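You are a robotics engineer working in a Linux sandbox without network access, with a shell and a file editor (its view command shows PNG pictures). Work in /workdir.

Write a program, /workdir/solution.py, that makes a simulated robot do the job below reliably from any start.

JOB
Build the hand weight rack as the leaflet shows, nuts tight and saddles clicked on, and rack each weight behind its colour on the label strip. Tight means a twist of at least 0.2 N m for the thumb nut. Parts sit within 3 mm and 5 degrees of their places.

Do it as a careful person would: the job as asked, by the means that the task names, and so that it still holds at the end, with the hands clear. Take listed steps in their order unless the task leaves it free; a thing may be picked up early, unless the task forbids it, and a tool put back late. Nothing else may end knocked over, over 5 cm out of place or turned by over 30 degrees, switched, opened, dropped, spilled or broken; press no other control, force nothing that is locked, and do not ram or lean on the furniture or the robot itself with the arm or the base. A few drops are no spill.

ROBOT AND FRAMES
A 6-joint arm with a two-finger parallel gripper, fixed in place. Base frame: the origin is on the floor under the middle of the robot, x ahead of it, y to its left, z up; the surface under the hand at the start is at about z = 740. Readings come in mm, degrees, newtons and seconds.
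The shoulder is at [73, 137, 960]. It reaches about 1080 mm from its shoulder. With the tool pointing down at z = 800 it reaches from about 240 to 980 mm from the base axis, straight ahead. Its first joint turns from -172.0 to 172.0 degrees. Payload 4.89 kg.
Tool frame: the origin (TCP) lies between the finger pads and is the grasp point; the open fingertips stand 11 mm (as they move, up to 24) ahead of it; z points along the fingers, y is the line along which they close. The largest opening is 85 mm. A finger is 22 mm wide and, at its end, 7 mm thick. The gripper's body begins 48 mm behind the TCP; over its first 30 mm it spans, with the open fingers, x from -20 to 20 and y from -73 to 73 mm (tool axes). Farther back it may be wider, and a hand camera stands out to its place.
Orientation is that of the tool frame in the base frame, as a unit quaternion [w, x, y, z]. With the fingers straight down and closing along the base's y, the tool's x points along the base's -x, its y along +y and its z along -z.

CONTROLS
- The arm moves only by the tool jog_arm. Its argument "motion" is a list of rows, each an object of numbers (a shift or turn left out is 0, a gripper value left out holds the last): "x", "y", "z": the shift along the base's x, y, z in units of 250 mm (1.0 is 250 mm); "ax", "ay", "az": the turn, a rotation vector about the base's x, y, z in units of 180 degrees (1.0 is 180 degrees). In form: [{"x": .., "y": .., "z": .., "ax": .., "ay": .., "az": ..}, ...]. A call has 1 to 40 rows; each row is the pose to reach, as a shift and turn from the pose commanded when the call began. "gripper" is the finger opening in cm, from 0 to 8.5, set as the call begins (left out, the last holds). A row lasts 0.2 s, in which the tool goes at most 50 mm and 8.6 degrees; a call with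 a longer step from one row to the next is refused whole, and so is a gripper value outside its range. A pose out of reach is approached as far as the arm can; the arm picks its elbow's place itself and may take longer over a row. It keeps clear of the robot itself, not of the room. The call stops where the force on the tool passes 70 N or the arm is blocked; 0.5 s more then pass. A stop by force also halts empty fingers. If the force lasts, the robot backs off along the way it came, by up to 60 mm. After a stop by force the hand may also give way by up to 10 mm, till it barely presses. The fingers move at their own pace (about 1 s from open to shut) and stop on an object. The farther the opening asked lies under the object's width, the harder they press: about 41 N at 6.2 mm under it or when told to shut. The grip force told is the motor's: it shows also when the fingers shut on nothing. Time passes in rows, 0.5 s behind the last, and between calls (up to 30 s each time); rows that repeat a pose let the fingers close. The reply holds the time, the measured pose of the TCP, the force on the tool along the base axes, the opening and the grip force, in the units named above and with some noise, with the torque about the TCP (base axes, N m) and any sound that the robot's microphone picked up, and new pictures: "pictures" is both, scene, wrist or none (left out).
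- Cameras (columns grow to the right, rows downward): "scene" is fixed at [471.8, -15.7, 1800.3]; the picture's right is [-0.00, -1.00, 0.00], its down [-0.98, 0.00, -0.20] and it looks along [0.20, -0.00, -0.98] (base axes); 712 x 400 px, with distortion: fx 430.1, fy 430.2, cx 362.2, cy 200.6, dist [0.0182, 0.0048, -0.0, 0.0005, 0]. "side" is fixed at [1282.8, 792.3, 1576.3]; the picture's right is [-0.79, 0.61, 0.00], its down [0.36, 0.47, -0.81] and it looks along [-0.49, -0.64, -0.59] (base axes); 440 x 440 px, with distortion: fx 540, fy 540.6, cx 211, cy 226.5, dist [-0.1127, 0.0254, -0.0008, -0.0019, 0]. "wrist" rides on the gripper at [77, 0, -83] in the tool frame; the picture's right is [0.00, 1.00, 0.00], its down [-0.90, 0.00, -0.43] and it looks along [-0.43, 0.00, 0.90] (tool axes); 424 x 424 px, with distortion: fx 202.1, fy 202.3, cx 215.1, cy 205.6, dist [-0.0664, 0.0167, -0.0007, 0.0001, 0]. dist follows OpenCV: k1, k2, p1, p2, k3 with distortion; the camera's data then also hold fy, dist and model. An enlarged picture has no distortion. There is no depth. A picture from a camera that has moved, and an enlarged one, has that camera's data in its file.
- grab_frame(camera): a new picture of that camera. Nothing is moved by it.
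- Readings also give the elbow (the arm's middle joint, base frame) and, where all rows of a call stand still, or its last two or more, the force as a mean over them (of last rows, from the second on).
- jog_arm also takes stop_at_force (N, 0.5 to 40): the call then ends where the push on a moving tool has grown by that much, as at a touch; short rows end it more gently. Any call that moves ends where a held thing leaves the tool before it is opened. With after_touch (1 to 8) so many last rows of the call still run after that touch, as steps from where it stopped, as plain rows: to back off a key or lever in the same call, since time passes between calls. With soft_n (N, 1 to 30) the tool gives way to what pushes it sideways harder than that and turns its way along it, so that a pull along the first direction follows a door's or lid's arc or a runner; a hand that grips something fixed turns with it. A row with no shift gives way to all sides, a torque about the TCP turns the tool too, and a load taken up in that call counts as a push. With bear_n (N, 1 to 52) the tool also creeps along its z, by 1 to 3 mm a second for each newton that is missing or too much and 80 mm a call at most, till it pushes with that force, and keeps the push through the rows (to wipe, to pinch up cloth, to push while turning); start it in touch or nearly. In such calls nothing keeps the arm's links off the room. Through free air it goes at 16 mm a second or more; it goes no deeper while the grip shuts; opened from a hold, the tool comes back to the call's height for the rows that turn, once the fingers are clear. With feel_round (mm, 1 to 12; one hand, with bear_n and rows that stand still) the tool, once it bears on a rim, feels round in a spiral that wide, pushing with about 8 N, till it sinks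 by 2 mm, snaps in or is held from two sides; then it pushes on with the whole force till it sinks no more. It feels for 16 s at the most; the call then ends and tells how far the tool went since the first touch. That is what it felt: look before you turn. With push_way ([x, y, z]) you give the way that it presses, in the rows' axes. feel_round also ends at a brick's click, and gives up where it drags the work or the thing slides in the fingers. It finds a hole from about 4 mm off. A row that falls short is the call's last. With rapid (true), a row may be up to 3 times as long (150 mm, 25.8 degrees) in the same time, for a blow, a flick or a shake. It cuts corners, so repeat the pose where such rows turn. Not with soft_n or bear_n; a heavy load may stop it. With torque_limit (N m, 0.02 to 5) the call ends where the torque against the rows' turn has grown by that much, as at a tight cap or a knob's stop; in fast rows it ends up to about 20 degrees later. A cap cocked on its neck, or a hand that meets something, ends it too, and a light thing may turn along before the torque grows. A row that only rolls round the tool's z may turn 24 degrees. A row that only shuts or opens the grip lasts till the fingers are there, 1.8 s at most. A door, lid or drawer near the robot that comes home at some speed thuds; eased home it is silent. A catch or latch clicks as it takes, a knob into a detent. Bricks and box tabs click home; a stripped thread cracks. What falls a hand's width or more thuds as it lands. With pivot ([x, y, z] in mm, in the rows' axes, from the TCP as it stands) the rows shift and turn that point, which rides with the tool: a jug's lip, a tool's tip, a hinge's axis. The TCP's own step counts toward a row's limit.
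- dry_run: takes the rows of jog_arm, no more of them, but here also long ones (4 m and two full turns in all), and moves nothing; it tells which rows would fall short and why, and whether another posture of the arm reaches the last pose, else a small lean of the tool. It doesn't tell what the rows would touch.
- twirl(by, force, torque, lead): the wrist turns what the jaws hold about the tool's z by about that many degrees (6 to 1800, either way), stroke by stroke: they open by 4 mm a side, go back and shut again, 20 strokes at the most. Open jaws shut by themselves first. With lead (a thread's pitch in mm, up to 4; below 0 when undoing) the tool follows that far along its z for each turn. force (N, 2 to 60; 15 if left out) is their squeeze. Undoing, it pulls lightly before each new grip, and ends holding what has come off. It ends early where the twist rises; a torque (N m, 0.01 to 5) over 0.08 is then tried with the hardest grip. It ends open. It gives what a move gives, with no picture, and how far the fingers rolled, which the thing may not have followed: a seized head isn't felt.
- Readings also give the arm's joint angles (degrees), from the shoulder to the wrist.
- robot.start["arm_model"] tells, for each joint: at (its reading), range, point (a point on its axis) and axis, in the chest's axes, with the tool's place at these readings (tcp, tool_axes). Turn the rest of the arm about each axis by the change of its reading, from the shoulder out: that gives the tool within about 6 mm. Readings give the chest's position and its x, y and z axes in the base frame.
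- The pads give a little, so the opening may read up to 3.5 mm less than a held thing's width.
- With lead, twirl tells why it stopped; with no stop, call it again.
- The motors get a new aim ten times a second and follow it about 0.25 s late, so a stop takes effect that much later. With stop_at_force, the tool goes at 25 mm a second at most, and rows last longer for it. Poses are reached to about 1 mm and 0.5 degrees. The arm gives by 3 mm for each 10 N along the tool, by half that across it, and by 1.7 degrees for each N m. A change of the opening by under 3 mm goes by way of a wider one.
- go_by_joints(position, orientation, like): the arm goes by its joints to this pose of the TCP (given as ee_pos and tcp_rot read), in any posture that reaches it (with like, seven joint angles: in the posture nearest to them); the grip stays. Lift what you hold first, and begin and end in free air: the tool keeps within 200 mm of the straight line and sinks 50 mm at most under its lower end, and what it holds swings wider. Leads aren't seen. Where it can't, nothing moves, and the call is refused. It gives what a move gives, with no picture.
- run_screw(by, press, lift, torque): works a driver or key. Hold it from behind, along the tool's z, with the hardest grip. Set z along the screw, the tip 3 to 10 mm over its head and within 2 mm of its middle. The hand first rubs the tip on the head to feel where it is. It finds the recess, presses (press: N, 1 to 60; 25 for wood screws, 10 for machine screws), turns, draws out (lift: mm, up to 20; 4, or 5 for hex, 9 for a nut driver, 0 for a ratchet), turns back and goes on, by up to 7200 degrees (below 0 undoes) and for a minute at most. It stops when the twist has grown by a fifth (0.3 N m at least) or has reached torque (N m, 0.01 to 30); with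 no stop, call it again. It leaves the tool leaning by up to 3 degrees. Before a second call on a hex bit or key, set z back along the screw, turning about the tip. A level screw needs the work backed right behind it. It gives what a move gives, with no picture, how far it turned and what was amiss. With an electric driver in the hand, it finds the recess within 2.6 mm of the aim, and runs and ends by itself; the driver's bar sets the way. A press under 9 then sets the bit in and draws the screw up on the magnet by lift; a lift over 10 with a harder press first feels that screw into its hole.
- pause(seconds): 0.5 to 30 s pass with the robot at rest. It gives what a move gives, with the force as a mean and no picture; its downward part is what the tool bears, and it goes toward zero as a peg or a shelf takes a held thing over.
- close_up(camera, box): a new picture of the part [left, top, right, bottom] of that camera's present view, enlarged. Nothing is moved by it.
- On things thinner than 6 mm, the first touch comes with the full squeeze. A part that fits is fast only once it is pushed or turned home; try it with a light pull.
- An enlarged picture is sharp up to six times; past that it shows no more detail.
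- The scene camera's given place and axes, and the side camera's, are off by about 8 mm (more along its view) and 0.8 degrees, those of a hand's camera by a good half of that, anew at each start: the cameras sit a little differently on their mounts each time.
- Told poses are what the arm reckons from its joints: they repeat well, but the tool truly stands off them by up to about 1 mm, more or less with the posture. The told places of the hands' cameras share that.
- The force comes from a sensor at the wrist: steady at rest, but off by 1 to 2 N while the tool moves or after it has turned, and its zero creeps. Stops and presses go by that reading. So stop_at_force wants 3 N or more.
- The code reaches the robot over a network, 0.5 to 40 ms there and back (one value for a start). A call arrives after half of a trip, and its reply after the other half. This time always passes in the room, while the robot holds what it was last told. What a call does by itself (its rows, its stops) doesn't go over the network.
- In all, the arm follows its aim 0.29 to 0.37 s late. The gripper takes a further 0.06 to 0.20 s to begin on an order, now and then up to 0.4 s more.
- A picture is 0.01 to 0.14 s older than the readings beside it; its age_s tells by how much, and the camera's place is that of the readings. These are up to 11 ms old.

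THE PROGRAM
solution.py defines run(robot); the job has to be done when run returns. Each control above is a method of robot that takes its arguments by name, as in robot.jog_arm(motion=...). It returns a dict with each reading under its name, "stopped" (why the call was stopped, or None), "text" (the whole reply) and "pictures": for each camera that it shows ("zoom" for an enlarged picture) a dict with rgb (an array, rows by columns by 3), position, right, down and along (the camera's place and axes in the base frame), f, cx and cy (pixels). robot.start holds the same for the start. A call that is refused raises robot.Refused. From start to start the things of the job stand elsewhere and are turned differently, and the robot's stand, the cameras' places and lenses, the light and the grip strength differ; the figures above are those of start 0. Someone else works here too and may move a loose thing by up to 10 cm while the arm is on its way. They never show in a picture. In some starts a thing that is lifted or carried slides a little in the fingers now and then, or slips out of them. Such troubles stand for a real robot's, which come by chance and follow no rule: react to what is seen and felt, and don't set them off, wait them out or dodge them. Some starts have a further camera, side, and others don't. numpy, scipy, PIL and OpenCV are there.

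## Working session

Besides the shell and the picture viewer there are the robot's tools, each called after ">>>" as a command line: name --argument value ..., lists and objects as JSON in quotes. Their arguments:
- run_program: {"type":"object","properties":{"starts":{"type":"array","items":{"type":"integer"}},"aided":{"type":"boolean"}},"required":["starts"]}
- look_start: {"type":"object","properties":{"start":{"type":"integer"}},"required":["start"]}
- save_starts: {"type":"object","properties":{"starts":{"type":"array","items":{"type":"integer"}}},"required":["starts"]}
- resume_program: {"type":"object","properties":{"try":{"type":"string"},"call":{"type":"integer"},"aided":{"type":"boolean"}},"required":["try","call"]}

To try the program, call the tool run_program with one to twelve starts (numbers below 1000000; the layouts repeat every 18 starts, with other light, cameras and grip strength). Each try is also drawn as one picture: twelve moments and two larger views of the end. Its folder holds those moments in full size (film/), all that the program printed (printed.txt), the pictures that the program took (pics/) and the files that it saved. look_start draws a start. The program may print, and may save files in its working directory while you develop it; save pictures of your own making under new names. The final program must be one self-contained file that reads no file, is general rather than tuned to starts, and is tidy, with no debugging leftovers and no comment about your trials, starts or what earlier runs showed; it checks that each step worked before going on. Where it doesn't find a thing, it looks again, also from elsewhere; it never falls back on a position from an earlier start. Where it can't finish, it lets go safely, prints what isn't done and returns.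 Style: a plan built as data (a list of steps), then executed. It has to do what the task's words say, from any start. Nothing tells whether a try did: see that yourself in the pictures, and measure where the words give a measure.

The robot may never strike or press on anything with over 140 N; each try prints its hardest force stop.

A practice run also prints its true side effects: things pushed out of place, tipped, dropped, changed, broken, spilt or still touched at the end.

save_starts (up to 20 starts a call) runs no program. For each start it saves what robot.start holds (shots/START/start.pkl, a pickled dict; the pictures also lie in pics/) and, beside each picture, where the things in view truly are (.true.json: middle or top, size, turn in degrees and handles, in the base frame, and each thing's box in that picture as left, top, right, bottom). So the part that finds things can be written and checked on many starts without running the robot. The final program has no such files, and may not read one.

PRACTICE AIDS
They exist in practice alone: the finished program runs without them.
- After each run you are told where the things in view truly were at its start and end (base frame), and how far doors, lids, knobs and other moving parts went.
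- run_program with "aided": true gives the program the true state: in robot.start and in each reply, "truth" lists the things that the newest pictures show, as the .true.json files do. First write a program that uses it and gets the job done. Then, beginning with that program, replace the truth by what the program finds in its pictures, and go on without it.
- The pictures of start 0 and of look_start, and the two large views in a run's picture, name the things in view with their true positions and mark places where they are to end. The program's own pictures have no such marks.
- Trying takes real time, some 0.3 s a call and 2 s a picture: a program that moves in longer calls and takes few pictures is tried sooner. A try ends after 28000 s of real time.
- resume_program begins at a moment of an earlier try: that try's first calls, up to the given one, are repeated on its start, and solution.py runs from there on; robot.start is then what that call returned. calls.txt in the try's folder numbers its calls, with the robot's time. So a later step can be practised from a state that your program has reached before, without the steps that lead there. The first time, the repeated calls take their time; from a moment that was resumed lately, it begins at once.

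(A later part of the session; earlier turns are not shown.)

```bash
cd /workdir && cat src/d_arm.py src/e_bench.py
```

```text
# ------------------------------------------------------------------ moving

SHUT, WIDE = 0.0, 85.0
LEAST_SHIFT, LEAST_TURN = 1.1, 0.55     # what poses are reached to

# The arm's build: its plane's offset from the first axis, and the links from the forearm to the TCP.
ARM_OFFSET, WRIST_LINK, HAND_LENGTH = 134.0, 100.0, 242.0
FULL_STRETCH = 815.0            # upper arm and forearm


class Arm:
    """The robot's controls in terms of the hand's pose."""

    def __init__(self, robot):
        self.robot = robot
        self.lenses = robot.start["pictures"]
        self.axis = np.array(robot.start["arm_model"]["point"][0][:2])
        self.shoulder_height = robot.start["chest position"][2]
        self.correction = np.eye(4)     # of the wrist camera's told place
        self.drift = np.zeros(6)        # from the pose reading to the finer one that pictures give
        self.snapped = False
        self.note(robot.start)

    def note(self, reply):
        self.reading = reply
        self.gap = reply["finger_gap"]
        self.snapped |= any(line.startswith("heard") and "snap" in line for line in reply["text"].splitlines())
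        w, x, y, z = reply["tcp_rot"]
        self.told = pose(*reply["ee_pos"])
        self.told[:3, :3] = Rotation.from_quat([x, y, z, w]).as_matrix() @ TOOL_TO_HAND[:3, :3]
        self.pose = shifted(self.told, *self.drift[:3])
        self.pose[:3, :3] = twist(self.drift)[:3, :3] @ self.told[:3, :3]
        return reply

    def plane(self, where):
        """The bearing of the arm's plane for this pose of the hand, and the wrist's place in that plane."""
        x, y, z = apply(where, (0, 0, HAND_LENGTH)) - np.r_[self.axis, self.shoulder_height]
        out = np.sqrt(max(x * x + y * y - ARM_OFFSET ** 2, 1))
        return np.degrees(np.arctan2(y, x) - np.arctan2(ARM_OFFSET, out)), np.array([out, z])

    def roll(self, where):
        """The hand's yaw as the last joint has it."""
        return wrap(yaw_of(where) - self.plane(where)[0])

    def stretch(self, where):
        """The distance that upper arm and forearm have to span."""
        bearing, wrist = self.plane(where)
        back, _, up = pose(yaw=-bearing)[:3, :3] @ where[:3, 2]
        return np.linalg.norm(wrist - WRIST_LINK * np.array([up, -back]) / np.hypot(up, back))

    def reachable(self, where):
        """The pose, drawn in toward the robot as far as the arm's length calls for."""
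        inward = self.axis - where[:2, 3]
        while self.stretch(where) > FULL_STRETCH - 3:
            where = shifted(where, *(2 * inward / np.linalg.norm(inward)))
        return where

    def path(self, start, target, stride=45.0):
        """Poses on the way to the target, turning the way round that the wrist allows."""
        yaws = [self.plane(each)[0] + self.roll(each) for each in (start, target)]
        leans = [pose(yaw=-yaw) @ each for yaw, each in zip(yaws, (start, target))]
        lean = np.radians(turn_between(*leans))
        count = int(1 + max(distance(start, target) / stride, (abs(yaws[1] - yaws[0]) + angle_between(*leans)) / 8))
        poses = []
        for share in np.arange(1, count + 1) / count:
            step = pose(yaw=yaws[0] + share * (yaws[1] - yaws[0])) @ twist(np.r_[0, 0, 0, share * lean]) @ leans[0]
            step[:3, 3] = start[:3, 3] + share * (target[:3, 3] - start[:3, 3])
            poses.append(step)
        return poses

    def jog(self, poses, **options):
        rows = [np.r_[(each[:3, 3] - self.pose[:3, 3]) / 250, turn_between(self.pose, each) / 180] for each in poses]
        motion = [dict(zip(("x", "y", "z", "ax", "ay", "az"), row.tolist())) for row in rows]
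        return self.note(self.robot.jog_arm(motion=motion, **options))

    def is_at(self, target, within, degrees):
        return distance(self.pose, target) < within and angle_between(self.pose, target) < degrees

    def follow(self, poses):
        """Goes along the poses through free air."""
        if self.jog(poses)["stopped"]:
            raise Trouble(f"a move was stopped ({self.reading['stopped']})")

    def move(self, target, stride=45.0):
        target = self.reachable(target)
        for _ in range(4):
            self.follow((self.path(self.pose, target, stride) + [target])[:26])
            if self.is_at(target, 3, 2):
                return
        raise OutOfReach("the arm fell short of its aim")

    def settle(self, target):
        """Goes to the target and then takes out what it fell short by, where that is more than its least step."""
        self.move(target)
        for _ in range(2):
            shift, turn = target[:3, 3] - self.pose[:3, 3], turn_between(self.pose, target)
            shift, turn = np.round(shift / LEAST_SHIFT) * LEAST_SHIFT, np.round(turn / LEAST_TURN) * LEAST_TURN
            if not (shift[:2].any() or turn.any()):
                return
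            aim = shifted(self.pose, *shift)
            aim[:3, :3] = Rotation.from_rotvec(turn, degrees=True).as_matrix() @ aim[:3, :3]
            self.move(aim)

    def feel(self, target, force, stride=4.0):
        """Goes slowly toward the target; tells whether a touch ended the move."""
        stride = max(stride, distance(self.pose, target) / 36)
        return bool(self.jog(self.path(self.pose, target, stride) + [target], stop_at_force=force)["stopped"])

    def grip(self, gap):
        self.jog([self.pose], gripper=float(np.clip(gap, SHUT, WIDE)) / 10)

    def look(self, points=None, margin=12.0, camera="wrist"):
        """A view of the points, enlarged as far as they allow, or else all that the camera sees."""
        lens = self.lenses[camera]
        height, width = lens["rgb"].shape[:2]
        box = [0, 0, width, height]
        if points is not None:
            local = apply(inverse(self.pose @ CAMERA_MOUNT @ self.correction), points)
            depth = np.maximum(local[:, 2:], 20)
            flat = np.clip(local[:, :2] / depth, -1.2, 1.2)
            square = (flat ** 2).sum(1, keepdims=True)
            pixels = flat * (1 + lens["dist"][0] * square + lens["dist"][1] * square ** 2) * lens["f"]
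            pixels = np.clip(pixels + [lens["cx"], lens["cy"]], 0, [width, height])
            half = np.clip(np.ptp(pixels, axis=0).max() / 2 + margin * lens["f"] / depth.mean(),
                           height / 12, height / 2)
            centre = np.clip((pixels.min(0) + pixels.max(0)) / 2, half, [width - half, height - half])
            box = np.r_[centre - half, centre + half].round().astype(int).tolist()
        picture = self.robot.close_up(camera=camera, box=box)["pictures"]["zoom"]
        if camera != "wrist":
            return View(picture)
        view = View(picture, self.correction, self.gap)
        self.pose = view.hand.copy()
        self.drift[:3] = self.pose[:3, 3] - self.told[:3, 3]
        self.drift[3:] += 0.3 * (np.radians(turn_between(self.told, self.pose)) - self.drift[3:])
        return view


# ------------------------------------------------------------------ what lies where

TABLE_HEIGHT = 740.0            # roughly; the calibration measures it
SEEN, PLAINLY_SEEN = 0.55, 0.72         # matches

# Hand poses over the frame, in axes whose y points away from the robot.
CALIBRATION_POSES = [pose(0, 20, 270, 90), pose(-80, 0, 190, 90, roll=-22), pose(80, 0, 190, 90, roll=22),
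                     pose(0, -90, 200, 90, -22), pose(90, 0, 140, 180), pose(-110, 0, 230, 180),
                     pose(-90, 0, 140, 0), pose(110, 0, 230, 0)]

# Spots of the table to look over, in the same axes.
SURVEY_SPOTS = [(0, -170), (330, -190), (330, 30), (-350, -170), (-370, 60),
                (0, -320), (0, 20), (560, -80), (-580, -80), (330, -380), (-350, -380)]

# Places of the camera round a point that is looked at from all sides; x points away from the robot.
ROUND_VIEWS = [(-220, 0, 320), (0, 220, 320), (170, 0, 320), (0, -220, 320)]


class Bench:
    """Keeps track of the frame, the parts built on to it and the loose ones."""

    def __init__(self, arm, shapes):
        self.arm = arm
        self.shapes = shapes    # one entry for each part of the kit
        self.table = TABLE_HEIGHT
        self.frame = None
        self.leaflet = None
        self.built = {}         # for each finished step its part, posed in the frame's axes
        self.loose = []
        self.held = None        # a part posed in the hand's axes
        self.spots = []         # parts as they have been seen lying on the table
        self.random = np.random.default_rng(0)

    @property
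    def facing(self):
        """The frame's pose, turned so that y points away from the robot."""
        away = self.frame[:2, 1] @ (self.frame[:2, 3] - self.arm.axis)
        return self.frame if away > 0 else self.frame @ pose(yaw=180)

    def parts(self, without=None):
        """The parts on the table and on the frame."""
        built = [Thing(part.shape, self.frame @ part.pose) for part in self.built.values() if part is not without]
        return built + [part for part in self.loose if part is not without]

    def things(self, without=None):
        return [Thing(FRAME, self.frame), *self.parts(without), self.leaflet]

    def in_hand(self):
        return [Thing(self.held.shape, self.arm.pose @ self.held.pose)] if self.held else []

    def clearance(self, points, without=None, enough=20.0):
        """How far the points keep from all that stands on the table."""
        room = enough
        for thing in self.things(without):
            corners = thing.cloud
            near = ((points > corners.min(0) - enough) & (points < corners.max(0) + enough)).all(1)
            room = box_distance(points[near], thing.pose, thing.shape.boxes).min(initial=room)
        return room

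    def overhang(self, points):
        """How far points lie outside the stretch of table on which things have been seen."""
        corners = [apply(thing.pose, thing.shape.points)[:, :2] for thing in self.spots + [Thing(FRAME, self.frame)]]
        sides = ConvexHull(np.vstack(corners)).equations
        return (points[..., :2] @ sides[:, :2].T + sides[:, 2]).max(-1).clip(0)

    def rise(self, height=190.0):
        if self.arm.pose[2, 3] < self.table + height - 3:
            self.arm.move(at_height(self.arm.pose, self.table + height))

    def look_over(self, point, height=340.0):
        """A wide view of the table round a point, leaning out to it where it is far."""
        offset = point[:2] - self.arm.axis
        far = np.linalg.norm(offset)
        near = np.clip(far, 330, 790)
        x, y = self.arm.axis + offset * near / far
        lean = np.degrees(np.arctan2(near - far, height))
        self.rise()
        with suppress(OutOfReach):
            self.arm.move(pose(x, y, self.table + height, bearing_of(offset), lean))
        return self.arm.look(apply(self.arm.pose, block((-115, 5), (-55, 55), (-17,))), 0)

    def look_round(self, point, points=None):
        """Views of a point from four sides: enlarged on the points, or else wide."""
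        arm = self.arm
        centre = pose(*point, bearing_of(point[:2] - arm.axis))
        self.rise()
        views = []
        for eye in apply(centre, ROUND_VIEWS):
            far = np.linalg.norm(eye[:2] - arm.axis)
            eye[:2] = arm.axis + (eye[:2] - arm.axis) * np.clip(far, 280, 720) / far
            x, y, z = apply(inverse(centre), eye)
            roll, pitch = np.degrees([-np.arctan2(y, z), np.arctan2(x, np.hypot(y, z))])
            hand = centre @ pose(x, y, z, roll=roll) @ pose(pitch=pitch + 13) @ pose(*-CAMERA_MOUNT[:3, 3])
            while self.clearance(apply(hand, hand_cloud(WIDE)), enough=50) < 50:
                hand = hand @ pose(z=10)
            with suppress(OutOfReach):
                arm.move(hand)
            views.append(arm.look(points, 30))
        return views

    def find_frame(self):
        """Finds the frame roughly: with the scene camera, or else with the hand's from several places."""
        ahead = np.r_[self.arm.axis + [550, 0], 0]
        for bearing in (None, 0, -40, 40, -80, 80):
            views = [(self.arm.look(camera="scene"), ahead, 700)]
            if bearing is not None:
                spot = apply(pose(*self.arm.axis, yaw=bearing), [650, 0, 0])
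                views.append((self.look_over(spot, 420), spot, 400))
            for view, centre, radius in views:
                for guess in search(view, FRAME, centre, radius, self.table, least=0.5)[:1]:
                    if self.spot_frame(guess[:3, 3]):
                        return
        raise Trouble("the frame is nowhere to be seen")

    def spot_frame(self, point):
        view = self.look_over(point, 400)
        for guess in search(view, FRAME, point, 150, self.table, least=0.5):
            self.frame = fit([view], FRAME, guess, reach=12).pose
            return True
        return False

    def calibrate_camera(self):
        """Finds how the wrist camera sits, and with that the frame's pose and the table's height."""
        for _ in range(3):
            self.find_frame()
            wide, close = [], []
            facing = self.facing
            for station in CALIBRATION_POSES:
                self.arm.move(facing @ station)
                wide.append(self.arm.look())
                corners = [apply(facing, block((x,), (y - 35, y + 35), (20, 70)))
                           for x, y in product((-SIDE_X, SIDE_X), (-50, 50))]
                corners = [corner for corner in corners if wide[-1].shows(corner).all()]
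                close += [self.arm.look(corner, 18) for corner in corners[:1] + corners[1:][-1:]]
            results = []
            for turn in (0, 180):
                correction, frame = calibrate(wide, facing @ pose(yaw=turn), np.eye(4), 14)
                correction, frame = calibrate(close, frame, correction, 8)
                matches = [agreement([view], FRAME, frame) for view in close]
                results.append((np.percentile(matches, 25), correction, frame))
            match, correction, frame = max(results, key=lambda result: result[0])
            if match > SEEN:
                self.arm.correction, self.frame, self.table = correction, frame, frame[2, 3]
                for view in wide:
                    view.pose = view.told @ correction
                return self.find_leaflet(wide)
        raise Trouble("the pictures of the frame do not agree")

    def find_leaflet(self, views):
        """Finds the leaflet, which the hand has to keep clear of."""
        def best(guesses):
            fits = [fit(views, LEAFLET, guess, [Thing(FRAME, self.frame)], 30) for guess in guesses]
            return max(fits, key=lambda each: each.match)

        for _ in range(2):
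            foot = best(self.facing @ pose(x, y, 0, yaw) @ LEAFLET_LEAN
                        for x, y, yaw in product((-40, 40), range(120, 230, 25), (-12, 0, 12)))
            self.leaflet = best(foot.pose @ pose(x) for x in range(-150, 151, 15))
            if self.leaflet.match > 0.7:
                return
            views = views + self.look_round(apply(self.facing, (0, 80, 60)))

    def measure_frame(self):
        """Measures the frame finely, and finds it anew if it has been moved."""
        before = self.frame
        for _ in range(3):
            seen = fit(self.look_at_ends(), FRAME, self.frame, self.parts(), 6)
            if seen.match > SEEN - 0.1:
                self.frame = seen.pose
                return
            self.find_frame()
            if angle_between(before, self.frame) > 90:
                self.frame = self.frame @ pose(yaw=180)
        raise Trouble("the frame cannot be measured")

    def look_at_ends(self):
        facing = self.facing
        yaw = 0 if abs(wrap(yaw_of(self.arm.pose) - yaw_of(facing))) < 90 else 180
        stations = [facing @ pose(x, 0, 190, yaw) @ pose(70) for x in (-SIDE_X, SIDE_X)]
        self.rise()
        views = []
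        for station in sorted(stations, key=lambda station: distance(station, self.arm.pose)):
            self.arm.move(station)
            x = np.sign(apply(inverse(self.frame), station[:3, 3])[0]) * SIDE_X
            views.append(self.arm.look(apply(self.frame, block((x,), (-85, 85), (BEAM_TOP,))), 6))
        return views

    def check_rack(self):
        """Makes sure that what the camera sees of the rack still stands where it stood."""
        view, things = self.arm.look(), self.things() + self.in_hand()
        samples = np.concatenate([confirmed(view, thing.shape, thing.pose, set(things) - {thing}, within=1.5)
                                  for thing in things[:1 + len(self.built)]])
        print('RACKCHECK', len(samples), '%.2f' % samples.mean())
        if len(samples) > 40 and samples.mean() < 0.3:
            raise Trouble("the rack is not where it was")

    def examine(self, shape, guess, others, reach=6.0, freedom=None, changes=()):
        """The part at about this pose, or failing that at one of its changes, measured in enlarged pictures."""
        view = self.arm.look(apply(guess, shape.points))
        thing = best_fit([view], shape, guess, others, reach, freedom, changes)
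        if shape is NUT and tilt_of(guess) < 30:
            thing.match = min(thing.match, agreement([view], NUT, thing.pose, others, "brass"))
        details = [apply(thing.pose, block((x - 5, x + 5), (-5, 5), (15,))) for x in shape.details]
        details = [detail for detail in details if view.shows(detail, others).all()]
        if thing.match > SEEN and len(details) > 1:
            views = [self.arm.look(details[k], 22) for k in sorted({0, len(details) // 2, len(details) - 1})]
            thing = fit(views, shape, guess, others, 2, freedom, thing.pose)
        return thing

    def missing(self):
        known = [part.shape for part in self.parts() + self.in_hand()]
        return [shape for shape in dict.fromkeys(self.shapes) if known.count(shape) < self.shapes.count(shape)]

    def survey(self, wanted, near=None):
        """Looks over the table, spot by spot and ever more thoroughly, until none of the wanted parts is missing."""
        spots = [apply(self.facing, (x, y, 0)) for x, y in SURVEY_SPOTS]
        looks = list(product((False, True), spots))[:-4]
        if near is not None:
            near = np.r_[near[:2], self.table]
            looks.sort(key=lambda look: 150 * look[0] + np.linalg.norm(look[1] - near))
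            looks = [(False, near), (True, near)] + looks
        for thorough, spot in looks:
            if thorough:
                self.hunt(spot, wanted)
            else:
                self.scan(spot)
            if not set(wanted) & set(self.missing()):
                return

    def add(self, part):
        self.loose.append(part)
        self.spots.append(Thing(part.shape, part.pose))

    def scan(self, spot):
        """Forgets the parts round the spot that are gone, and takes note of new ones that stand upright."""
        view = self.look_over(spot)

        def in_sight(part):
            return view.shows(part.cloud, self.things(part)).mean()

        for part in list(self.loose):
            if in_sight(part) > 0.9 and fit([view], part.shape, part.pose, self.things(part), 3).match < 0.5:
                self.loose.remove(part)
        for shape in self.missing():
            for guess in search(view, shape, spot, 300, self.table):
                middle = apply(guess, [shape.middle])
                if any(box_distance(middle, thing.pose, thing.shape.boxes)[0] < 4 for thing in self.things()):
                    continue
                rough = fit([view], shape, guess, self.things())
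                if rough.match > 0.4 and in_sight(rough) > 0.75:
                    part = self.examine(shape, rough.pose, self.things(), 4)
                    if part.match > PLAINLY_SEEN:
                        self.add(part)

    def hunt(self, spot, wanted):
        """Looks round the spot for parts that have fallen over or on to other things."""
        views = self.look_round(spot)
        for shape in [shape for shape in self.missing() if shape in wanted]:
            traces = Traces(views, shape, self.things(), spot - [260, 260, 0], spot + [260, 260, 150])
            roughs = [rough for rough in (traces.best_pose(self.random) for _ in range(6)) if rough is not None]
            for rough in sorted(roughs, key=lambda rough: self.overhang(rough[:3, 3]) > 40)[:3]:
                part = self.identify(shape, rough)
                if part:
                    self.add(part)
                    break

    def identify(self, shape, rough):
        """The part near this pose, however it lies, or None if there is no such part."""
        points = apply(rough, shape.points)
        views = self.look_round(points.mean(0), points)
        low = np.maximum(points.min(0) - 25, [-np.inf, -np.inf, self.table])
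        rough = Traces(views, shape, self.things(), low, points.max(0) + 25).best_pose(self.random)
        if rough is None:
            return None
        part = fit_tumbled(views, shape, rough, self.things())
        part.pose = shape.settled(part.pose, self.table)
        print('IDENT', shape.name, [v.n for v in views], '%.2f' % part.match, part.middle, 'up', part.pose[2, :3])
        return part if part.match > SEEN - 0.05 else None

    def free_places(self, part, near):
        """The best poses at which the part can be laid on the table, clear of all else and within easy reach."""
        def merit(place, overhang):
            reach = np.linalg.norm(place[:2, 3] - self.arm.axis)
            room = self.clearance(apply(place, part.shape.cloud), part, 40)
            return room - 2 * overhang - max(0, reach - 780, 380 - reach) / 4 - level_distance(place, near) / 15

        spots = [spot for spot in self.spots if spot.shape in BARS or part.shape not in BARS]
        turns = (-4, 0, 4) if part.shape in BARS else (0, 45, 90, 135)
        places = [pose(*spot.middle[:2], self.table, bearing_of(spot.pose[:3, 0])) @ pose(0, y, 0, turn)
                  for spot, y, turn in product(spots, (-20, -10, 0, 10, 20), turns)]
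        places = [place for place in places if not self.over_frame(place[:3, 3])]
        overhangs = self.overhang(np.array([apply(place, part.shape.points) for place in places])).max(1)
        best = np.argsort([-merit(*each) for each in zip(places, overhangs)])[:4]
        return [places[k] @ pose(yaw=yaw) for k in best for yaw in (0, 180)]

    def over_frame(self, point):
        return (np.abs(apply(inverse(self.frame), point)) < FRAME.size / 2)[:2].all()
```

```bash
cd /workdir && sed -n 1,330p src/f_build.py
```

```text
# ------------------------------------------------------------------ handling parts

@dataclass
class Grasp:
    hand: np.ndarray            # the hand's pose in the part's axes
    width: float
    cost: float


@lru_cache
def grasps_of(shape, leaning):
    """The ways to hold a part: from straight above it, or else from all sides."""
    if shape is NUT:            # each hold: where, how wide, how far the tips reach past, its cost
        holds = [(pose(z=9, yaw=yaw), 26, 6, 0) for yaw in range(0, 180, 36)]
    elif shape is SADDLE:
        holds = [(pose(z=11), 33, 8, 0), (pose(z=17, yaw=90), 52, 7, 3)]
    elif shape in BARS:
        holds = [(pose(x, 0, 8), shape.size[1], 5.4, abs(x) / 4) for x in (0, -12, 12)]
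        thickness = shape.boxes[0, 1, 2]
        holds += [(pose(0, y, thickness / 2, roll=90), thickness, 5, 0) for y in (-9.5, 9.5) if leaning]
    else:
        holds = [(pose(z=shape.middle[2], roll=roll), 24, 16, 0) for roll in (range(0, 360, 10) if leaning else (0,))]
    pitches, shares, sides = (range(0, 360, 6), (1, 0.7, 0.45), (0,)) if leaning else ((0,), (1,), (0,))
    if leaning and shape not in WEIGHTS:
        shares, sides = shares + (0.25, 0.05), (0, -2, 2)
    leans = [pose(yaw=yaw, pitch=pitch) for yaw in (0, 180) for pitch in pitches]
    return [Grasp(spot @ lean @ shifted(np.eye(4), side, 0, fingertip(width) - share * depth),
                  width, cost + 6 * (1 - share))
            for (spot, width, depth, cost), lean, share, side in product(holds, leans, shares, sides)]


def end_grasps(shape):
    """Pairs of grasps that lean out over an end of a bar: one from its underside and the like from its top."""
    thickness, width = shape.boxes[0, 1, 2], shape.size[1]
    hands = [pose(yaw=yaw) @ pose(shape.size[0] / 2 - 24, 0, 2.5 + 11 * np.sin(np.radians(lean)), pitch=lean)
             @ pose(z=fingertip(width)) for yaw in (0, 180) for lean in (30, 40, 50, 58)]
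    return [(Grasp(pose(z=thickness, roll=180) @ hand, width, 0), Grasp(hand, width, 0)) for hand in hands]


class Handler:
    """Picks parts up, carries them and puts them down."""

    def __init__(self, arm, bench):
        self.arm, self.bench = arm, bench
        self.width = 0.0        # of what the fingers hold
        self.play = 14          # how much wider than a part there has to be room for them to open

    def effort(self, hand, width, part):
        """How awkward it is to come to the part with the hand at this pose, and to leave again."""
        if tilt_of(hand) > 62:
            return np.inf
        floor = apply(hand, hand_cloud(round(width) + 3))[:, 2].min() - self.bench.table
        if floor < 1.2:
            return np.inf
        roll = abs(self.arm.roll(hand))
        spare = FULL_STRETCH - max(self.arm.stretch(hand), self.arm.stretch(shifted(hand, z=90)))
        if roll > 162 or spare < 3:
            return np.inf
        ways = [np.eye(3)[2], hand[:3, 2]][:1 + (tilt_of(hand) > 5)]
        points = apply(hand, hand_cloud(round(width) + self.play if width else 0))
        points = np.vstack([points] + [points + far * way for way in ways for far in (18, 40)])
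        room = self.bench.clearance(points, part, 5)
        if room < -1:
            return np.inf
        return roll / 100 + tilt_of(hand) / 20 + max(0, 25 - spare) / 6 + 1.5 * (5 - room + max(0, 2.5 - floor))

    def best_move(self, part, goals, leaning=False):
        """The cost, the grasp and the goal of the easiest way to bring the part to one of the goals."""
        shape = part.shape
        goals = [goal @ turn for goal in goals for turn in shape.turns]
        turning = [angle_between(part.pose, goal) / 200 for goal in goals]
        options = [(grasp.cost + self.effort(part.pose @ grasp.hand, grasp.width, part), grasp)
                   for grasp in grasps_of(shape, leaning)]
        best = np.inf, None, None
        for cost, grasp in sorted(options, key=lambda option: option[0]):
            if cost >= best[0]:
                break
            if box_distance(shape.cloud, grasp.hand, hand_boxes(grasp.width)[8:]).min() < 12:
                continue
            for goal, turn in zip(goals, turning):
                hand = goal @ grasp.hand
                if cost + turn + tilt_of(hand) / 20 < best[0]:
                    move = cost + turn + self.effort(hand, grasp.width, part), grasp, goal
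                    best = min(best, move, key=lambda each: each[0])
        return best

    def travel(self, target, least=60.0):
        """Goes up, across and down to the target, no higher than what stands in the way calls for."""
        arm, bench = self.arm, self.bench
        points, margin = hand_cloud(round(arm.gap)), 14.0
        if bench.held:
            points = np.vstack([points, apply(bench.held.pose, bench.held.shape.cloud)])
            margin += bench.held.shape.size[0] / 25
        way = np.vstack([apply(at_height(each, 0), points) for each in [arm.pose] + arm.path(arm.pose, target, 25)])
        z = max(bench.table + least - way[:, 2].min(), min(arm.pose[2, 3], target[2, 3]))
        while bench.clearance(way + [0, 0, z], enough=margin) < margin:
            z += 8
        for corner in (at_height(arm.pose, max(z, arm.pose[2, 3])), at_height(target, max(z, target[2, 3])), target):
            if not arm.is_at(corner, 2, 1):
                arm.move(corner, 28 if bench.held else 45)
                self.check_grip()

    def check_grip(self):
        if self.bench.held and self.arm.gap < self.width - 4:
            raise Trouble(f"the {self.bench.held.shape.name} has slipped")

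    def take(self, part, goals, leaning=False):
        """Picks the part up so that it can be brought to one of the goals, and tells to which."""
        arm, bench = self.arm, self.bench
        _, grasp, goal = self.best_move(part, goals, leaning)
        if grasp:
            self.travel(part.pose @ grasp.hand @ pose(z=95))
            arm.grip(grasp.width + 30)
            seen = bench.examine(part.shape, part.pose, bench.things(part))
            if seen.match < (PLAINLY_SEEN if part.shape in BARS and not leaning else SEEN - 0.1 * leaning):
                bench.loose.remove(part)
                raise Trouble(f"the {part.shape.name} is no longer where it lay")
            part.pose = seen.pose
            _, grasp, goal = self.best_move(part, [goal], leaning)
        if not grasp:
            raise Trouble(f"the fingers cannot get at the {part.shape.name}")
        self.reach_round(part, grasp)
        self.pick_up(part, grasp)
        return goal

    def reach_round(self, part, grasp):
        """Brings the open fingers to either side of the part."""
        arm, hand = self.arm, part.pose @ grasp.hand
        if angle_between(arm.pose, hand) > 15:
            self.travel(hand @ pose(z=95))
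        points = apply(hand, hand_cloud(round(grasp.width)))
        floor = (points[:, 2].min() - self.bench.table - 2) / (abs(hand[2, 1]) + 0.01)
        arm.grip(grasp.width + np.clip(min(self.bench.clearance(points, part), 2 * floor), 4, 16))
        proud = apply(inverse(grasp.hand), part.shape.points)[:, 2].max() + fingertip(grasp.width)
        before = hand @ pose(z=min(proud + 5, 50))
        arm.move(hand @ pose(z=60))
        touched = arm.feel(before, 6, 5)
        if not touched:
            arm.settle(before)
            touched = arm.feel(hand, 6)
        if touched and distance(arm.pose, hand) > 2:
            self.bench.loose.remove(part)
            raise Trouble(f"the fingers met something on their way to the {part.shape.name}")
        if not touched:
            arm.settle(hand)

    def clasp(self, part, grasp):
        """Shuts the fingers on the part."""
        arm, bench = self.arm, self.bench
        arm.grip(SHUT)
        bench.loose.remove(part)
        if abs(arm.gap - grasp.width) > 3.5:
            arm.grip(max(arm.gap, grasp.width) + 6)
            raise Trouble(f"the {part.shape.name} was not grasped as meant")
        bench.held, self.width = Thing(part.shape, inverse(grasp.hand)), arm.gap

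    def pick_up(self, part, grasp):
        arm, bench = self.arm, self.bench
        self.clasp(part, grasp)
        seen = bench.examine(part.shape, part.pose, bench.things(), 4)
        if seen.match < SEEN - 0.2:
            self.release()
            raise Trouble(f"the {part.shape.name} is not seen in the fingers")
        bench.held.pose = inverse(arm.pose) @ seen.pose
        start = arm.pose
        caught = arm.feel(shifted(start, z=20), 18, 5)
        self.check_grip()
        if caught:
            arm.move(start)
            self.release()
            raise Trouble(f"the {part.shape.name} is caught on something")

    def measure_held(self):
        """Measures how the part sits in the fingers."""
        arm, held = self.arm, self.bench.held
        self.check_grip()
        back = inverse(held.pose)
        slides = [back @ pose(x, 0, z, pitch=pitch) @ held.pose
                  for x, z, pitch in product((-6, 0, 6), (6, 0, -6, -12), (-10, 0, 10))]
        seen = self.bench.examine(held.shape, arm.pose @ held.pose, (), 4, spread(2, 0.3, 1, 0.1, 2, 0.1, back), slides)
        print('HELD', held.shape.name, '%.2f' % seen.match, (inverse(arm.pose) @ seen.pose - held.pose)[:3, 3], turn_between(held.pose, inverse(arm.pose) @ seen.pose))
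        if seen.match < SEEN - 0.1:
            raise Trouble(f"the {held.shape.name} does not sit in the fingers as it did")
        held.pose = inverse(arm.pose) @ seen.pose

    def hand_for(self, goal, above=0.0):
        """The hand's pose that puts the held part so far above the goal."""
        return shifted(goal, z=above) @ inverse(self.bench.held.pose)

    def awkwardness(self, goal):
        """What it takes to bring the held part to this goal."""
        hand = self.hand_for(goal)
        return min(self.effort(hand, self.width, None), 100 + tilt_of(hand)) + angle_between(hand, self.arm.pose) / 200

    def height_over(self, goal):
        return (self.arm.pose @ self.bench.held.pose)[2, 3] - goal[2, 3]

    def lower(self, goal):
        """Lowers the part until it bears on something, and tells how far above the goal that is."""
        self.arm.feel(shifted(self.arm.pose, z=-self.height_over(goal) - 3), 6, 2)
        self.check_grip()
        return self.height_over(goal)

    def release(self):
        self.arm.grip(self.arm.gap + (11 if abs(self.arm.pose[2, 1]) < 0.3 else 5))
        self.bench.held = None
        self.arm.move(self.arm.pose @ pose(z=70), 15)

    def put_down(self, goal):
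        self.travel(self.hand_for(goal, 20), 20)
        self.lower(shifted(goal, z=-10))
        self.release()

    def rearrange(self, part):
        """Makes one move toward having the part upright and clear of other things."""
        if not (self.lay_out(part, [(0, 0)]) or self.turn_over(part) or self.lay_out(part, part.shape.rests)
                or self.drag(part)):
            self.bench.loose.remove(part)
            raise Trouble(f"the fingers cannot get at the {part.shape.name}")

    def lay_out(self, part, rests):
        """Lays the part on a free spot in the first of these ways that can be done; tells whether one can."""
        spots = self.bench.free_places(part, part.pose)
        for rest in rests:
            places = [spot @ part.shape.resting(*rest) for spot in spots]
            if self.best_move(part, places, leaning=True)[1]:
                print('LAYOUT', part.shape.name, rest)
                place = self.take(part, places, leaning=True)
                self.put_down(place)
                self.bench.survey([part.shape], place[:3, 3])
                return True
        return False

    def swing(self, shape, lying, grasp):
        """A bar's poses while it is raised by the grasped end, until it stands on the other."""
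        along = np.sign(grasp.hand[0, 3]) * lying[:3, 0]
        foot = lying[:3, 3] - along * shape.size[0] / 2
        axis = np.cross(along, (0, 0, 1)) / np.hypot(*along[:2])
        poses = [twist(np.r_[foot, angle * axis]) @ shifted(lying, *-foot)
                 for angle in np.linspace(0, np.arccos(along[2]), 31)]
        return [shifted(each, z=self.bench.table - apply(each, shape.points)[:, 2].min()) for each in poses]

    def turn_over(self, part):
        """Stands a bar that is upside down on its end, takes it from the other side and lays it down, if it can."""
        arm, bench, shape = self.arm, self.bench, part.shape
        if shape not in BARS or tilt_of(part.pose) < 120 or part.middle[2] > bench.table + 20:
            return False
        upright = pose(*part.middle[:2], bench.table, bearing_of(part.pose[:3, 0]))

        def cost(grasps):
            first, second = [[each @ grasp.hand for each in self.swing(shape, lying, grasp)[::30]]
                             for lying, grasp in zip((part.pose, upright), grasps)]
            if max(arm.stretch(hand) for hand in arm.path(first[1], second[1])) > FULL_STRETCH - 40:
                return np.inf
            return sum(self.effort(hand, shape.size[1], part) for hand in first + second)

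        first, second = min(end_grasps(shape), key=cost)
        if cost((first, second)) == np.inf:
            return False
        print('TURNOVER', shape.name, first.hand[:3, 3], tilt_of(second.hand))
        rising, sinking = self.swing(shape, part.pose, first), self.swing(shape, upright, second)[::-1]
        self.travel(part.pose @ first.hand @ pose(z=95))
        self.reach_round(part, first)
        self.clasp(part, first)
        arm.follow([self.hand_for(each, 2) for each in rising + rising[-1:]])
        self.lower(rising[-1])
        self.release()
        bench.loose.append(Thing(shape, rising[-1]))
        self.reach_round(bench.loose[-1], second)
        self.clasp(bench.loose[-1], second)
        arm.move(self.hand_for(rising[-1], 5))
        arm.move(self.hand_for(sinking[0], 5))
        arm.follow([self.hand_for(each, 2) for each in sinking[:-1]])
        arm.feel(self.hand_for(upright), 8, 2)
        self.release()
        bench.survey([shape], upright[:3, 3])
        return True

    def drag(self, part):
        """Draws the part clear of its neighbours with the shut fingertips on top of it, if that gains room."""
        arm, bench = self.arm, self.bench
        points = part.cloud
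        top = points[np.linalg.norm(points[:, :2] - part.middle[:2], axis=1) < 14, 2].max()
        hands = [pose(*part.middle[:2], top, yaw, lean) @ pose(-11 * np.sign(lean), 0, fingertip(SHUT))
                 for yaw in bearing_of(part.pose[:3, 0]) + np.arange(0, 360, 30) for lean in (0, 20, 40, 55)]
        hand = min(hands, key=lambda each: self.effort(each, SHUT, part))
        moved = np.vstack([points, apply(hand, hand_cloud(SHUT))])
        sky = np.vstack([points + (0, 0, z) for z in (0, 20, 40)])

        def merit(way):
            return (bench.clearance(sky + way, part, 45) - 2 * bench.overhang(points + way).max()
                    - np.linalg.norm(way) / 8)

        ways, tightest = [np.zeros(3)], min(bench.clearance(moved, part), 0) - 1
        for yaw in bearing_of(part.pose[:3, 0]) + np.arange(0, 360, 15):
            line = [pose(yaw=yaw)[:3, 0] * far for far in range(6, 150, 6)]
            ways += takewhile(lambda way: bench.clearance(moved + way, part, 5) > tightest, line)
        way = max(ways, key=merit)
        if self.effort(hand, SHUT, part) == np.inf or not way.any():
            return False
        print('DRAG', part.shape.name, way, tilt_of(hand), merit(way), merit(0 * way))
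        arm.grip(SHUT)
        self.travel(hand @ pose(z=50))
        bench.loose.remove(part)
        if not arm.feel(shifted(hand, z=5), 6, 5):
            arm.feel(shifted(hand, z=-6), 6, 2)
        shares = np.r_[0, 0, 0, 0, np.linspace(0, 1, int(np.linalg.norm(way) / 5) + 2), 1]
        arm.jog([shifted(arm.pose, *share * way) for share in shares], bear_n=14, push_way=[0, 0, -1])
        arm.move(shifted(arm.pose, z=6))
        arm.move(arm.pose @ pose(z=70))
        bench.survey([part.shape], part.middle + way)
        return True

    def free_hand(self):
        """Lays what the hand may hold on a free spot of the table, and rises."""
        arm, bench = self.arm, self.bench
        if bench.held and arm.gap > 5:
            shape = bench.held.shape
            places = [spot @ shape.resting(*rest) @ turn for spot in bench.free_places(bench.held, arm.pose)
                      for rest in ((0, 0), *shape.rests) for turn in shape.turns]
            self.width = arm.gap
            self.put_down(min(places, key=lambda place: self.awkwardness(place) + tilt_of(place) / 3))
        elif bench.held:
            bench.held = None
            arm.grip(self.width)
        if arm.pose[2, 3] < bench.table + 150:
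            arm.move(arm.pose @ pose(z=bench.table + 150 - arm.pose[2, 3]))
```

```bash
cd /workdir && sed -n 330,540p src/f_build.py; cat src/z_dev.py; cat build.sh
```

```text
# ------------------------------------------------------------------ building

ATTEMPTS = 8
NUT_TORQUE = 0.4                # N m


@dataclass(eq=False)
class Step:
    title: str
    shape: Shape
    place: np.ndarray           # in the axes of the part that carries it
    entry: float                # how far above its place the part first meets the rack
    proud: float                # how far above its place it may stand when it has been set on
    fasten: object = None       # the Builder's method that takes it from there
    carrier: "Step" = None      # none stands for the frame


class Builder(Handler):
    """Carries out the steps of the plan."""

    def __init__(self, arm, bench, plan):
        super().__init__(arm, bench)
        self.plan = plan

    def goal(self, step):
        carrier = self.bench.built[step.carrier].pose if step.carrier else np.eye(4)
        return self.bench.frame @ carrier @ step.place

    def fetch(self, step):
        """Takes the handiest part for the step."""
        goals = [self.goal(step)]
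        for _ in range(6):
            costs = {part: self.best_move(part, goals)[0] if tilt_of(part.pose) < 2 else np.inf
                     for part in self.bench.loose if part.shape is step.shape}
            if not costs:
                raise Missing(f"no {step.shape.name} is to be seen")
            part = min(costs, key=lambda each: (not self.astray(each), costs[each], self.arm.stretch(each.pose)))
            if costs[part] < np.inf:
                return self.take(part, goals)
            self.rearrange(part)
        raise Trouble(f"the {step.shape.name} does not lie so that it can be fitted")

    def astray(self, part):
        """Whether the part has fallen over, on to something or into the frame."""
        return tilt_of(part.pose) > 2 or part.pose[2, 3] > self.bench.table + 3 or self.bench.over_frame(part.middle)

    def measure_carrier(self, step):
        """Measures afresh how the rail runs under the hand."""
        arm, bench = self.arm, self.bench
        rail = bench.built[step.carrier]
        stretch = [self.goal(step)[:3, 3], apply(at_height(arm.pose, self.goal(step)[2, 3]), (-85, 0, 0))]
        seen = fit([arm.look(stretch)], RAIL, bench.frame @ rail.pose, bench.parts(rail) + bench.in_hand(), 3,
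                   spread(0.001, 2, 0.001, 0.001, 0.001, 0.001))
        if seen.match > SEEN:
            rail.pose = inverse(bench.frame) @ seen.pose

    def mount(self, step):
        """Sets the held part on its place, measuring anew whenever it catches; tells whether it is fast there."""
        for _ in range(4):
            turn = min(step.shape.turns, key=lambda each: self.awkwardness(self.goal(step) @ each))
            self.travel(self.hand_for(self.goal(step) @ turn, step.entry + 25))
            self.bench.check_rack()
            if step.carrier:
                self.measure_carrier(step)
            self.measure_held()
            goal = self.goal(step) @ turn
            if self.insert(step, goal):
                return step.fasten is None or step.fasten(self, goal)
        raise Trouble(f"the {step.shape.name} does not go home")

    def insert(self, step, goal):
        """Lowers the part on to its place, feeling round for pins; tells whether it went down far enough."""
        arm = self.arm
        arm.snapped = False
        arm.settle(self.hand_for(goal, step.entry + 4))
        first = self.lower(goal)
        if first > step.proud and step.shape not in WEIGHTS and not arm.snapped:
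            arm.jog([arm.pose] * 5, bear_n=12, feel_round=2.5)
            self.check_grip()
        print('INSERT', step.title, '%.1f' % first, (inverse(goal) @ self.arm.pose @ self.bench.held.pose)[:3, 3], arm.snapped)
        return arm.snapped or self.height_over(goal) < step.proud

    def click(self, goal):
        """Presses the saddle down and listens for its snap."""
        if not self.arm.snapped:
            self.arm.jog([self.arm.pose] * 6, bear_n=14)
            self.check_grip()
        return self.arm.snapped

    def screw(self, goal):
        """Turns the nut down until it is tight."""
        arm = self.arm
        for _ in range(6):
            reply = arm.note(arm.robot.twirl(by=1800, lead=THREAD_PITCH, torque=NUT_TORQUE))
            print('SCREW', self.height_over(goal))
            if reply["stopped"]:
                return True
        self.release()
        raise Trouble("the nut does not come tight")

    def inspect(self, step):
        """Tells whether the step's part is seen at its place, and if so takes note of it."""
        bench, goal = self.bench, self.goal(step)

        def in_place(seen):
            off = inverse(goal) @ seen.pose
            print('PLACED', step.title, '%.2f' % seen.match, off[:3, 3], turn_between(np.eye(4), off))
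            turned = tilt_of(seen.pose) if step.shape is NUT else angle_between(goal, seen.pose)
            return seen.match > SEEN - 0.05 and distance(goal, seen.pose) < 2.5 and turned < 4

        freedom = spread(3, 3, 1, 0.3, 1, 20)
        seen = bench.examine(step.shape, goal, bench.things(), 4, freedom)
        if not in_place(seen):
            views = bench.look_round(goal[:3, 3], apply(goal, step.shape.points))
            seen = fit(views, step.shape, goal @ pose(yaw=yaw_of(inverse(goal) @ seen.pose)), bench.things(), 4, freedom)
            if not in_place(seen):
                return False
        off = inverse(goal) @ seen.pose
        bench.built[step] = Thing(step.shape, inverse(bench.frame) @ goal @ pose(*off[:2, 3], yaw=yaw_of(off)))
        return True

    def places_for(self, step):
        """The steps at which to try the part: a saddle snaps on some pegs only, so it may serve any that is free."""
        if step.shape is not SADDLE:
            return [step]
        free = [each for each in self.plan if each.shape is SADDLE and each not in self.bench.built]
        return sorted(free, key=lambda each: [other.place[0, 3] for other in free].index(each.place[0, 3])
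                      < free.index(each))

    def attempt(self, step):
        self.fetch(step)
        for place in self.places_for(step):
            if self.mount(place):
                self.release()
                if not self.inspect(place):
                    raise Trouble(f"the {place.title} is not seen at its place")
                return
        raise Trouble(f"the {step.shape.name} does not hold")

    def do(self, step):
        """Works on the step until it is done; after each trouble it frees the hand and looks about."""
        troubles, upset = 0, False
        while step not in self.bench.built:
            self.play = 22 if troubles % 3 == 2 else 14
            try:
                if upset:
                    self.free_hand()
                    near = apply(self.arm.pose, (0, 0, -100))
                    self.bench.measure_frame()
                    self.bench.survey([step.shape], near)
                    upset = False
                elif step.shape is not SADDLE or not any(each.shape is SADDLE for each in self.bench.built):
                    self.bench.measure_frame()
                self.attempt(step)
            except Trouble as trouble:
                print(f"{step.title}: {trouble}")
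                troubles, upset = troubles + (ATTEMPTS // 2 if isinstance(trouble, Missing) else 1), True
                if troubles >= ATTEMPTS:
                    raise Trouble(f"gave up on the {step.title}") from trouble

    def review(self):
        """Looks whether the parts that lie loose on the rack are still at their places."""
        bench = self.bench
        for step in self.plan:
            if step.shape in (STRIP, *WEIGHTS):
                bench.look_over(apply(bench.facing, (0, 70, 0)), 280)
                del bench.built[step]
                self.inspect(step)


# ------------------------------------------------------------------ the job

def make_plan():
    """The leaflet's steps in their order."""
    strip = Step("label strip", STRIP, pose(0, STRIP_Y, BAR_TOP), entry=11, proud=2)
    rails = [Step(f"{name} rail", RAIL, pose(0, y, BEAM_TOP), entry=STUD_TOP - BEAM_TOP, proud=2)
             for name, y in zip(("front", "back"), RAIL_Y)]
    rail_top = BEAM_TOP + RAIL_HEIGHT
    nuts = [Step(f"nut on the {rail.title}", NUT, pose(x, y, rail_top), entry=STUD_TOP - rail_top, proud=10.5,
                 fasten=Builder.screw) for rail, x, y in zip(rails, (-SIDE_X, SIDE_X), RAIL_Y)]
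    saddles = [Step(f"saddle {k + 1} on the {rail.title}", SADDLE, pose(x, 0, RAIL_HEIGHT - SKIRT), entry=SKIRT,
                    proud=2, fasten=Builder.click, carrier=rail) for rail in rails for k, x in enumerate(PEG_X)]
    weights = [Step(f"{shape.name} in place {k + 1}", shape,
                    pose(x, np.mean(RAIL_Y), rail_top - SKIRT + SADDLE_FLOOR, 90), entry=10, proud=3)
               for k, (x, shape) in enumerate(zip(PEG_X, (PINK, PINK, GREEN, GREEN)))]
    return [strip, *rails, *nuts, *saddles, *weights]


def run(robot):
    plan = make_plan()
    arm = Arm(robot)
    bench = Bench(arm, [step.shape for step in plan])
    builder = Builder(arm, bench, plan)
    try:
        bench.calibrate_camera()
        bench.survey(bench.shapes)
        for _ in range(3):
            for step in plan:
                builder.do(step)
            builder.review()
            if len(bench.built) == len(plan):
                break
    except (Trouble, robot.Refused) as trouble:
        print(f"Stopping: {trouble}")
        builder.free_hand()
    left = [step.title for step in plan if step not in bench.built]
    print("Not done: " + ", ".join(left) if left else "The rack is built and the weights are racked.")


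# ---- development hooks
import pickle, time, traceback
np.set_printoptions(precision=2, suppress=True, linewidth=200)
_LOG = open('log.txt', 'w'); _print = print; _N = [0]; _VIEWS = []
def print(*a, **k):
    loud = not (isinstance(a[0], str) and a[0].split()[0].isupper())
    _print(*(('!!', _N[0]) if loud else ()), *a, file=_LOG, flush=True)
    if loud: _print(_N[0], *[str(x)[:(900 if a[0] == 'crash' else 110)] for x in a])
class _Spy:
    def __init__(s, r): s._r = r; s.start = r.start; s.Refused = r.Refused; s.truth = None
    def __getattr__(s, name):
        def call(**k):
            if time.time() - _T0 > _LIMIT[0]: raise RuntimeError('dev time limit')
            r = getattr(s._r, name)(**k); _N[0] += 1
            skip = ('time_s', 'ee_pos', 'tcp_rot', 'contact_force', 'ft_torque', 'finger_gap', 'gripper_force', 'joint', 'elbow', 'chest', 'mean force', 'stopped')
            extra = [l for l in r['text'].split('\n') if not l.startswith(skip)]
            o = {a: (round(b, 2) if isinstance(b, float) else b) for a, b in k.items() if a != 'motion'}
            if 'ee_pos' in r and (o or extra or r['stopped']):
                print('CALL', _N[0], name, o, 't', r['time_s'], r['ee_pos'], 'F', r['contact_force'], 'M', r['ft_torque'], 'gap', r['finger_gap'], r['gripper_force'], (r['stopped'] or '').replace("the force on the tool changed by as much as was asked; the commanded pose now lies on the row's line, as far along as the tool got", 'TOUCH'), extra or '')
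            s.truth = r.get('truth')
            return r
        return call
_jog = Arm.jog
def _djog(self, poses, **o):
    p0 = self.pose; r = _jog(self, poses, **o)
    who = [f.name for f in traceback.extract_stack()[-4:-1]]
    print('JOG', _N[0], *who, self.pose[:3, 3].round(), 'y%.0f t%.0f' % (yaw_of(self.pose), tilt_of(self.pose)), 'by', poses[-1][:3, 3] - p0[:3, 3], 'err', self.pose[:3, 3] - poses[-1][:3, 3], turn_between(poses[-1], self.pose), 'gap', self.gap, 'F', r['contact_force'])
    return r
Arm.jog = _djog
_look = Arm.look
def _dlook(self, *a, **k):
    v = _look(self, *a, **k); v.n = _N[0]; v.fits = []
    _VIEWS.append(dict(n=v.n, png=cv2.imencode('.png', v.rgb.astype(np.uint8))[1], told=v.told, pose=v.pose.copy(), f=v.focal, c=v.centre, gap=v.gap, fits=v.fits, truth=self.robot.truth))
    return v
Arm.look = _dlook
_fit = fit
def fit(views, shape, guess, others=(), reach=5.0, freedom=None, start=None):
    t = _fit(views, shape, guess, others, reach, freedom, start); d = inverse(guess) @ t.pose
    who = [f.name for f in traceback.extract_stack()[-9:-1] if f.name[0] != '<' and f.name not in ('best', 'best_fit', 'g')]
    if start is None or reach == 2: print('FIT', ','.join(str(v.n) for v in views), who[-2], who[-1], shape.name, '%.2f' % t.match, d[:3, 3], turn_between(np.eye(4), d))
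    for view in views: view.fits.append(dict(shape=shape.name, guess=guess.copy(), pose=t.pose.copy(), match=t.match, freedom=freedom, reach=reach, who=who, ns=[v.n for v in views], start=start, others=[(o.shape.name, o.pose.astype(np.float32)) for o in others]))
    return t
_STATES = {}
def _save(self):
    b = self.bench; L = lambda p: np.asarray(p, float).round(6).tolist(); T = lambda t: (t.shape.name, L(t.pose))
    _STATES[_N[0]] = dict(corr=L(self.arm.correction), frame=L(b.frame), leaflet=L(b.leaflet.pose), built={self.plan.index(s): L(t.pose) for s, t in b.built.items()}, loose=[T(t) for t in b.loose], spots=[T(t) for t in b.spots], held=b.held and T(b.held))
def _saving(name):
    f = getattr(Builder, name)
    def g(self, *a, **k):
        _save(self); return f(self, *a, **k)
    setattr(Builder, name, g)
for _name in ('free_hand', 'attempt', 'rearrange', 'mount'): _saving(_name)
_do = Builder.do
def _ddo(self, step):
    b = self.bench
    if step in b.built: return
    print('STEP', step.title, 'call', _N[0], 't', self.arm.reading['time_s'], 'frame', b.frame[:3, 3], '%.2f' % yaw_of(b.frame), 'cpu %.0f' % time.process_time(), 'wall %.0f' % (time.time() - _T0), 'loose', len(b.loose))
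    return _do(self, step)
_T0 = time.time(); _LIMIT = [4500]
Builder.do = _ddo
_run = run
def run(robot):
    try: _run(_Spy(robot))
    except Exception: print('crash', traceback.format_exc()[-500:])
    finally: pickle.dump(_VIEWS, open('views.pkl', 'wb')); pickle.dump(_STATES, open('states.pkl', 'wb'))
#!/bin/bash
cd /workdir; cat src/[a-h]_*.py > solution.py; cp solution.py lib.py
if [ "$1" = dev ]; then cat src/z_dev.py $2 >> solution.py; fi
python3 -m py_compile solution.py
```

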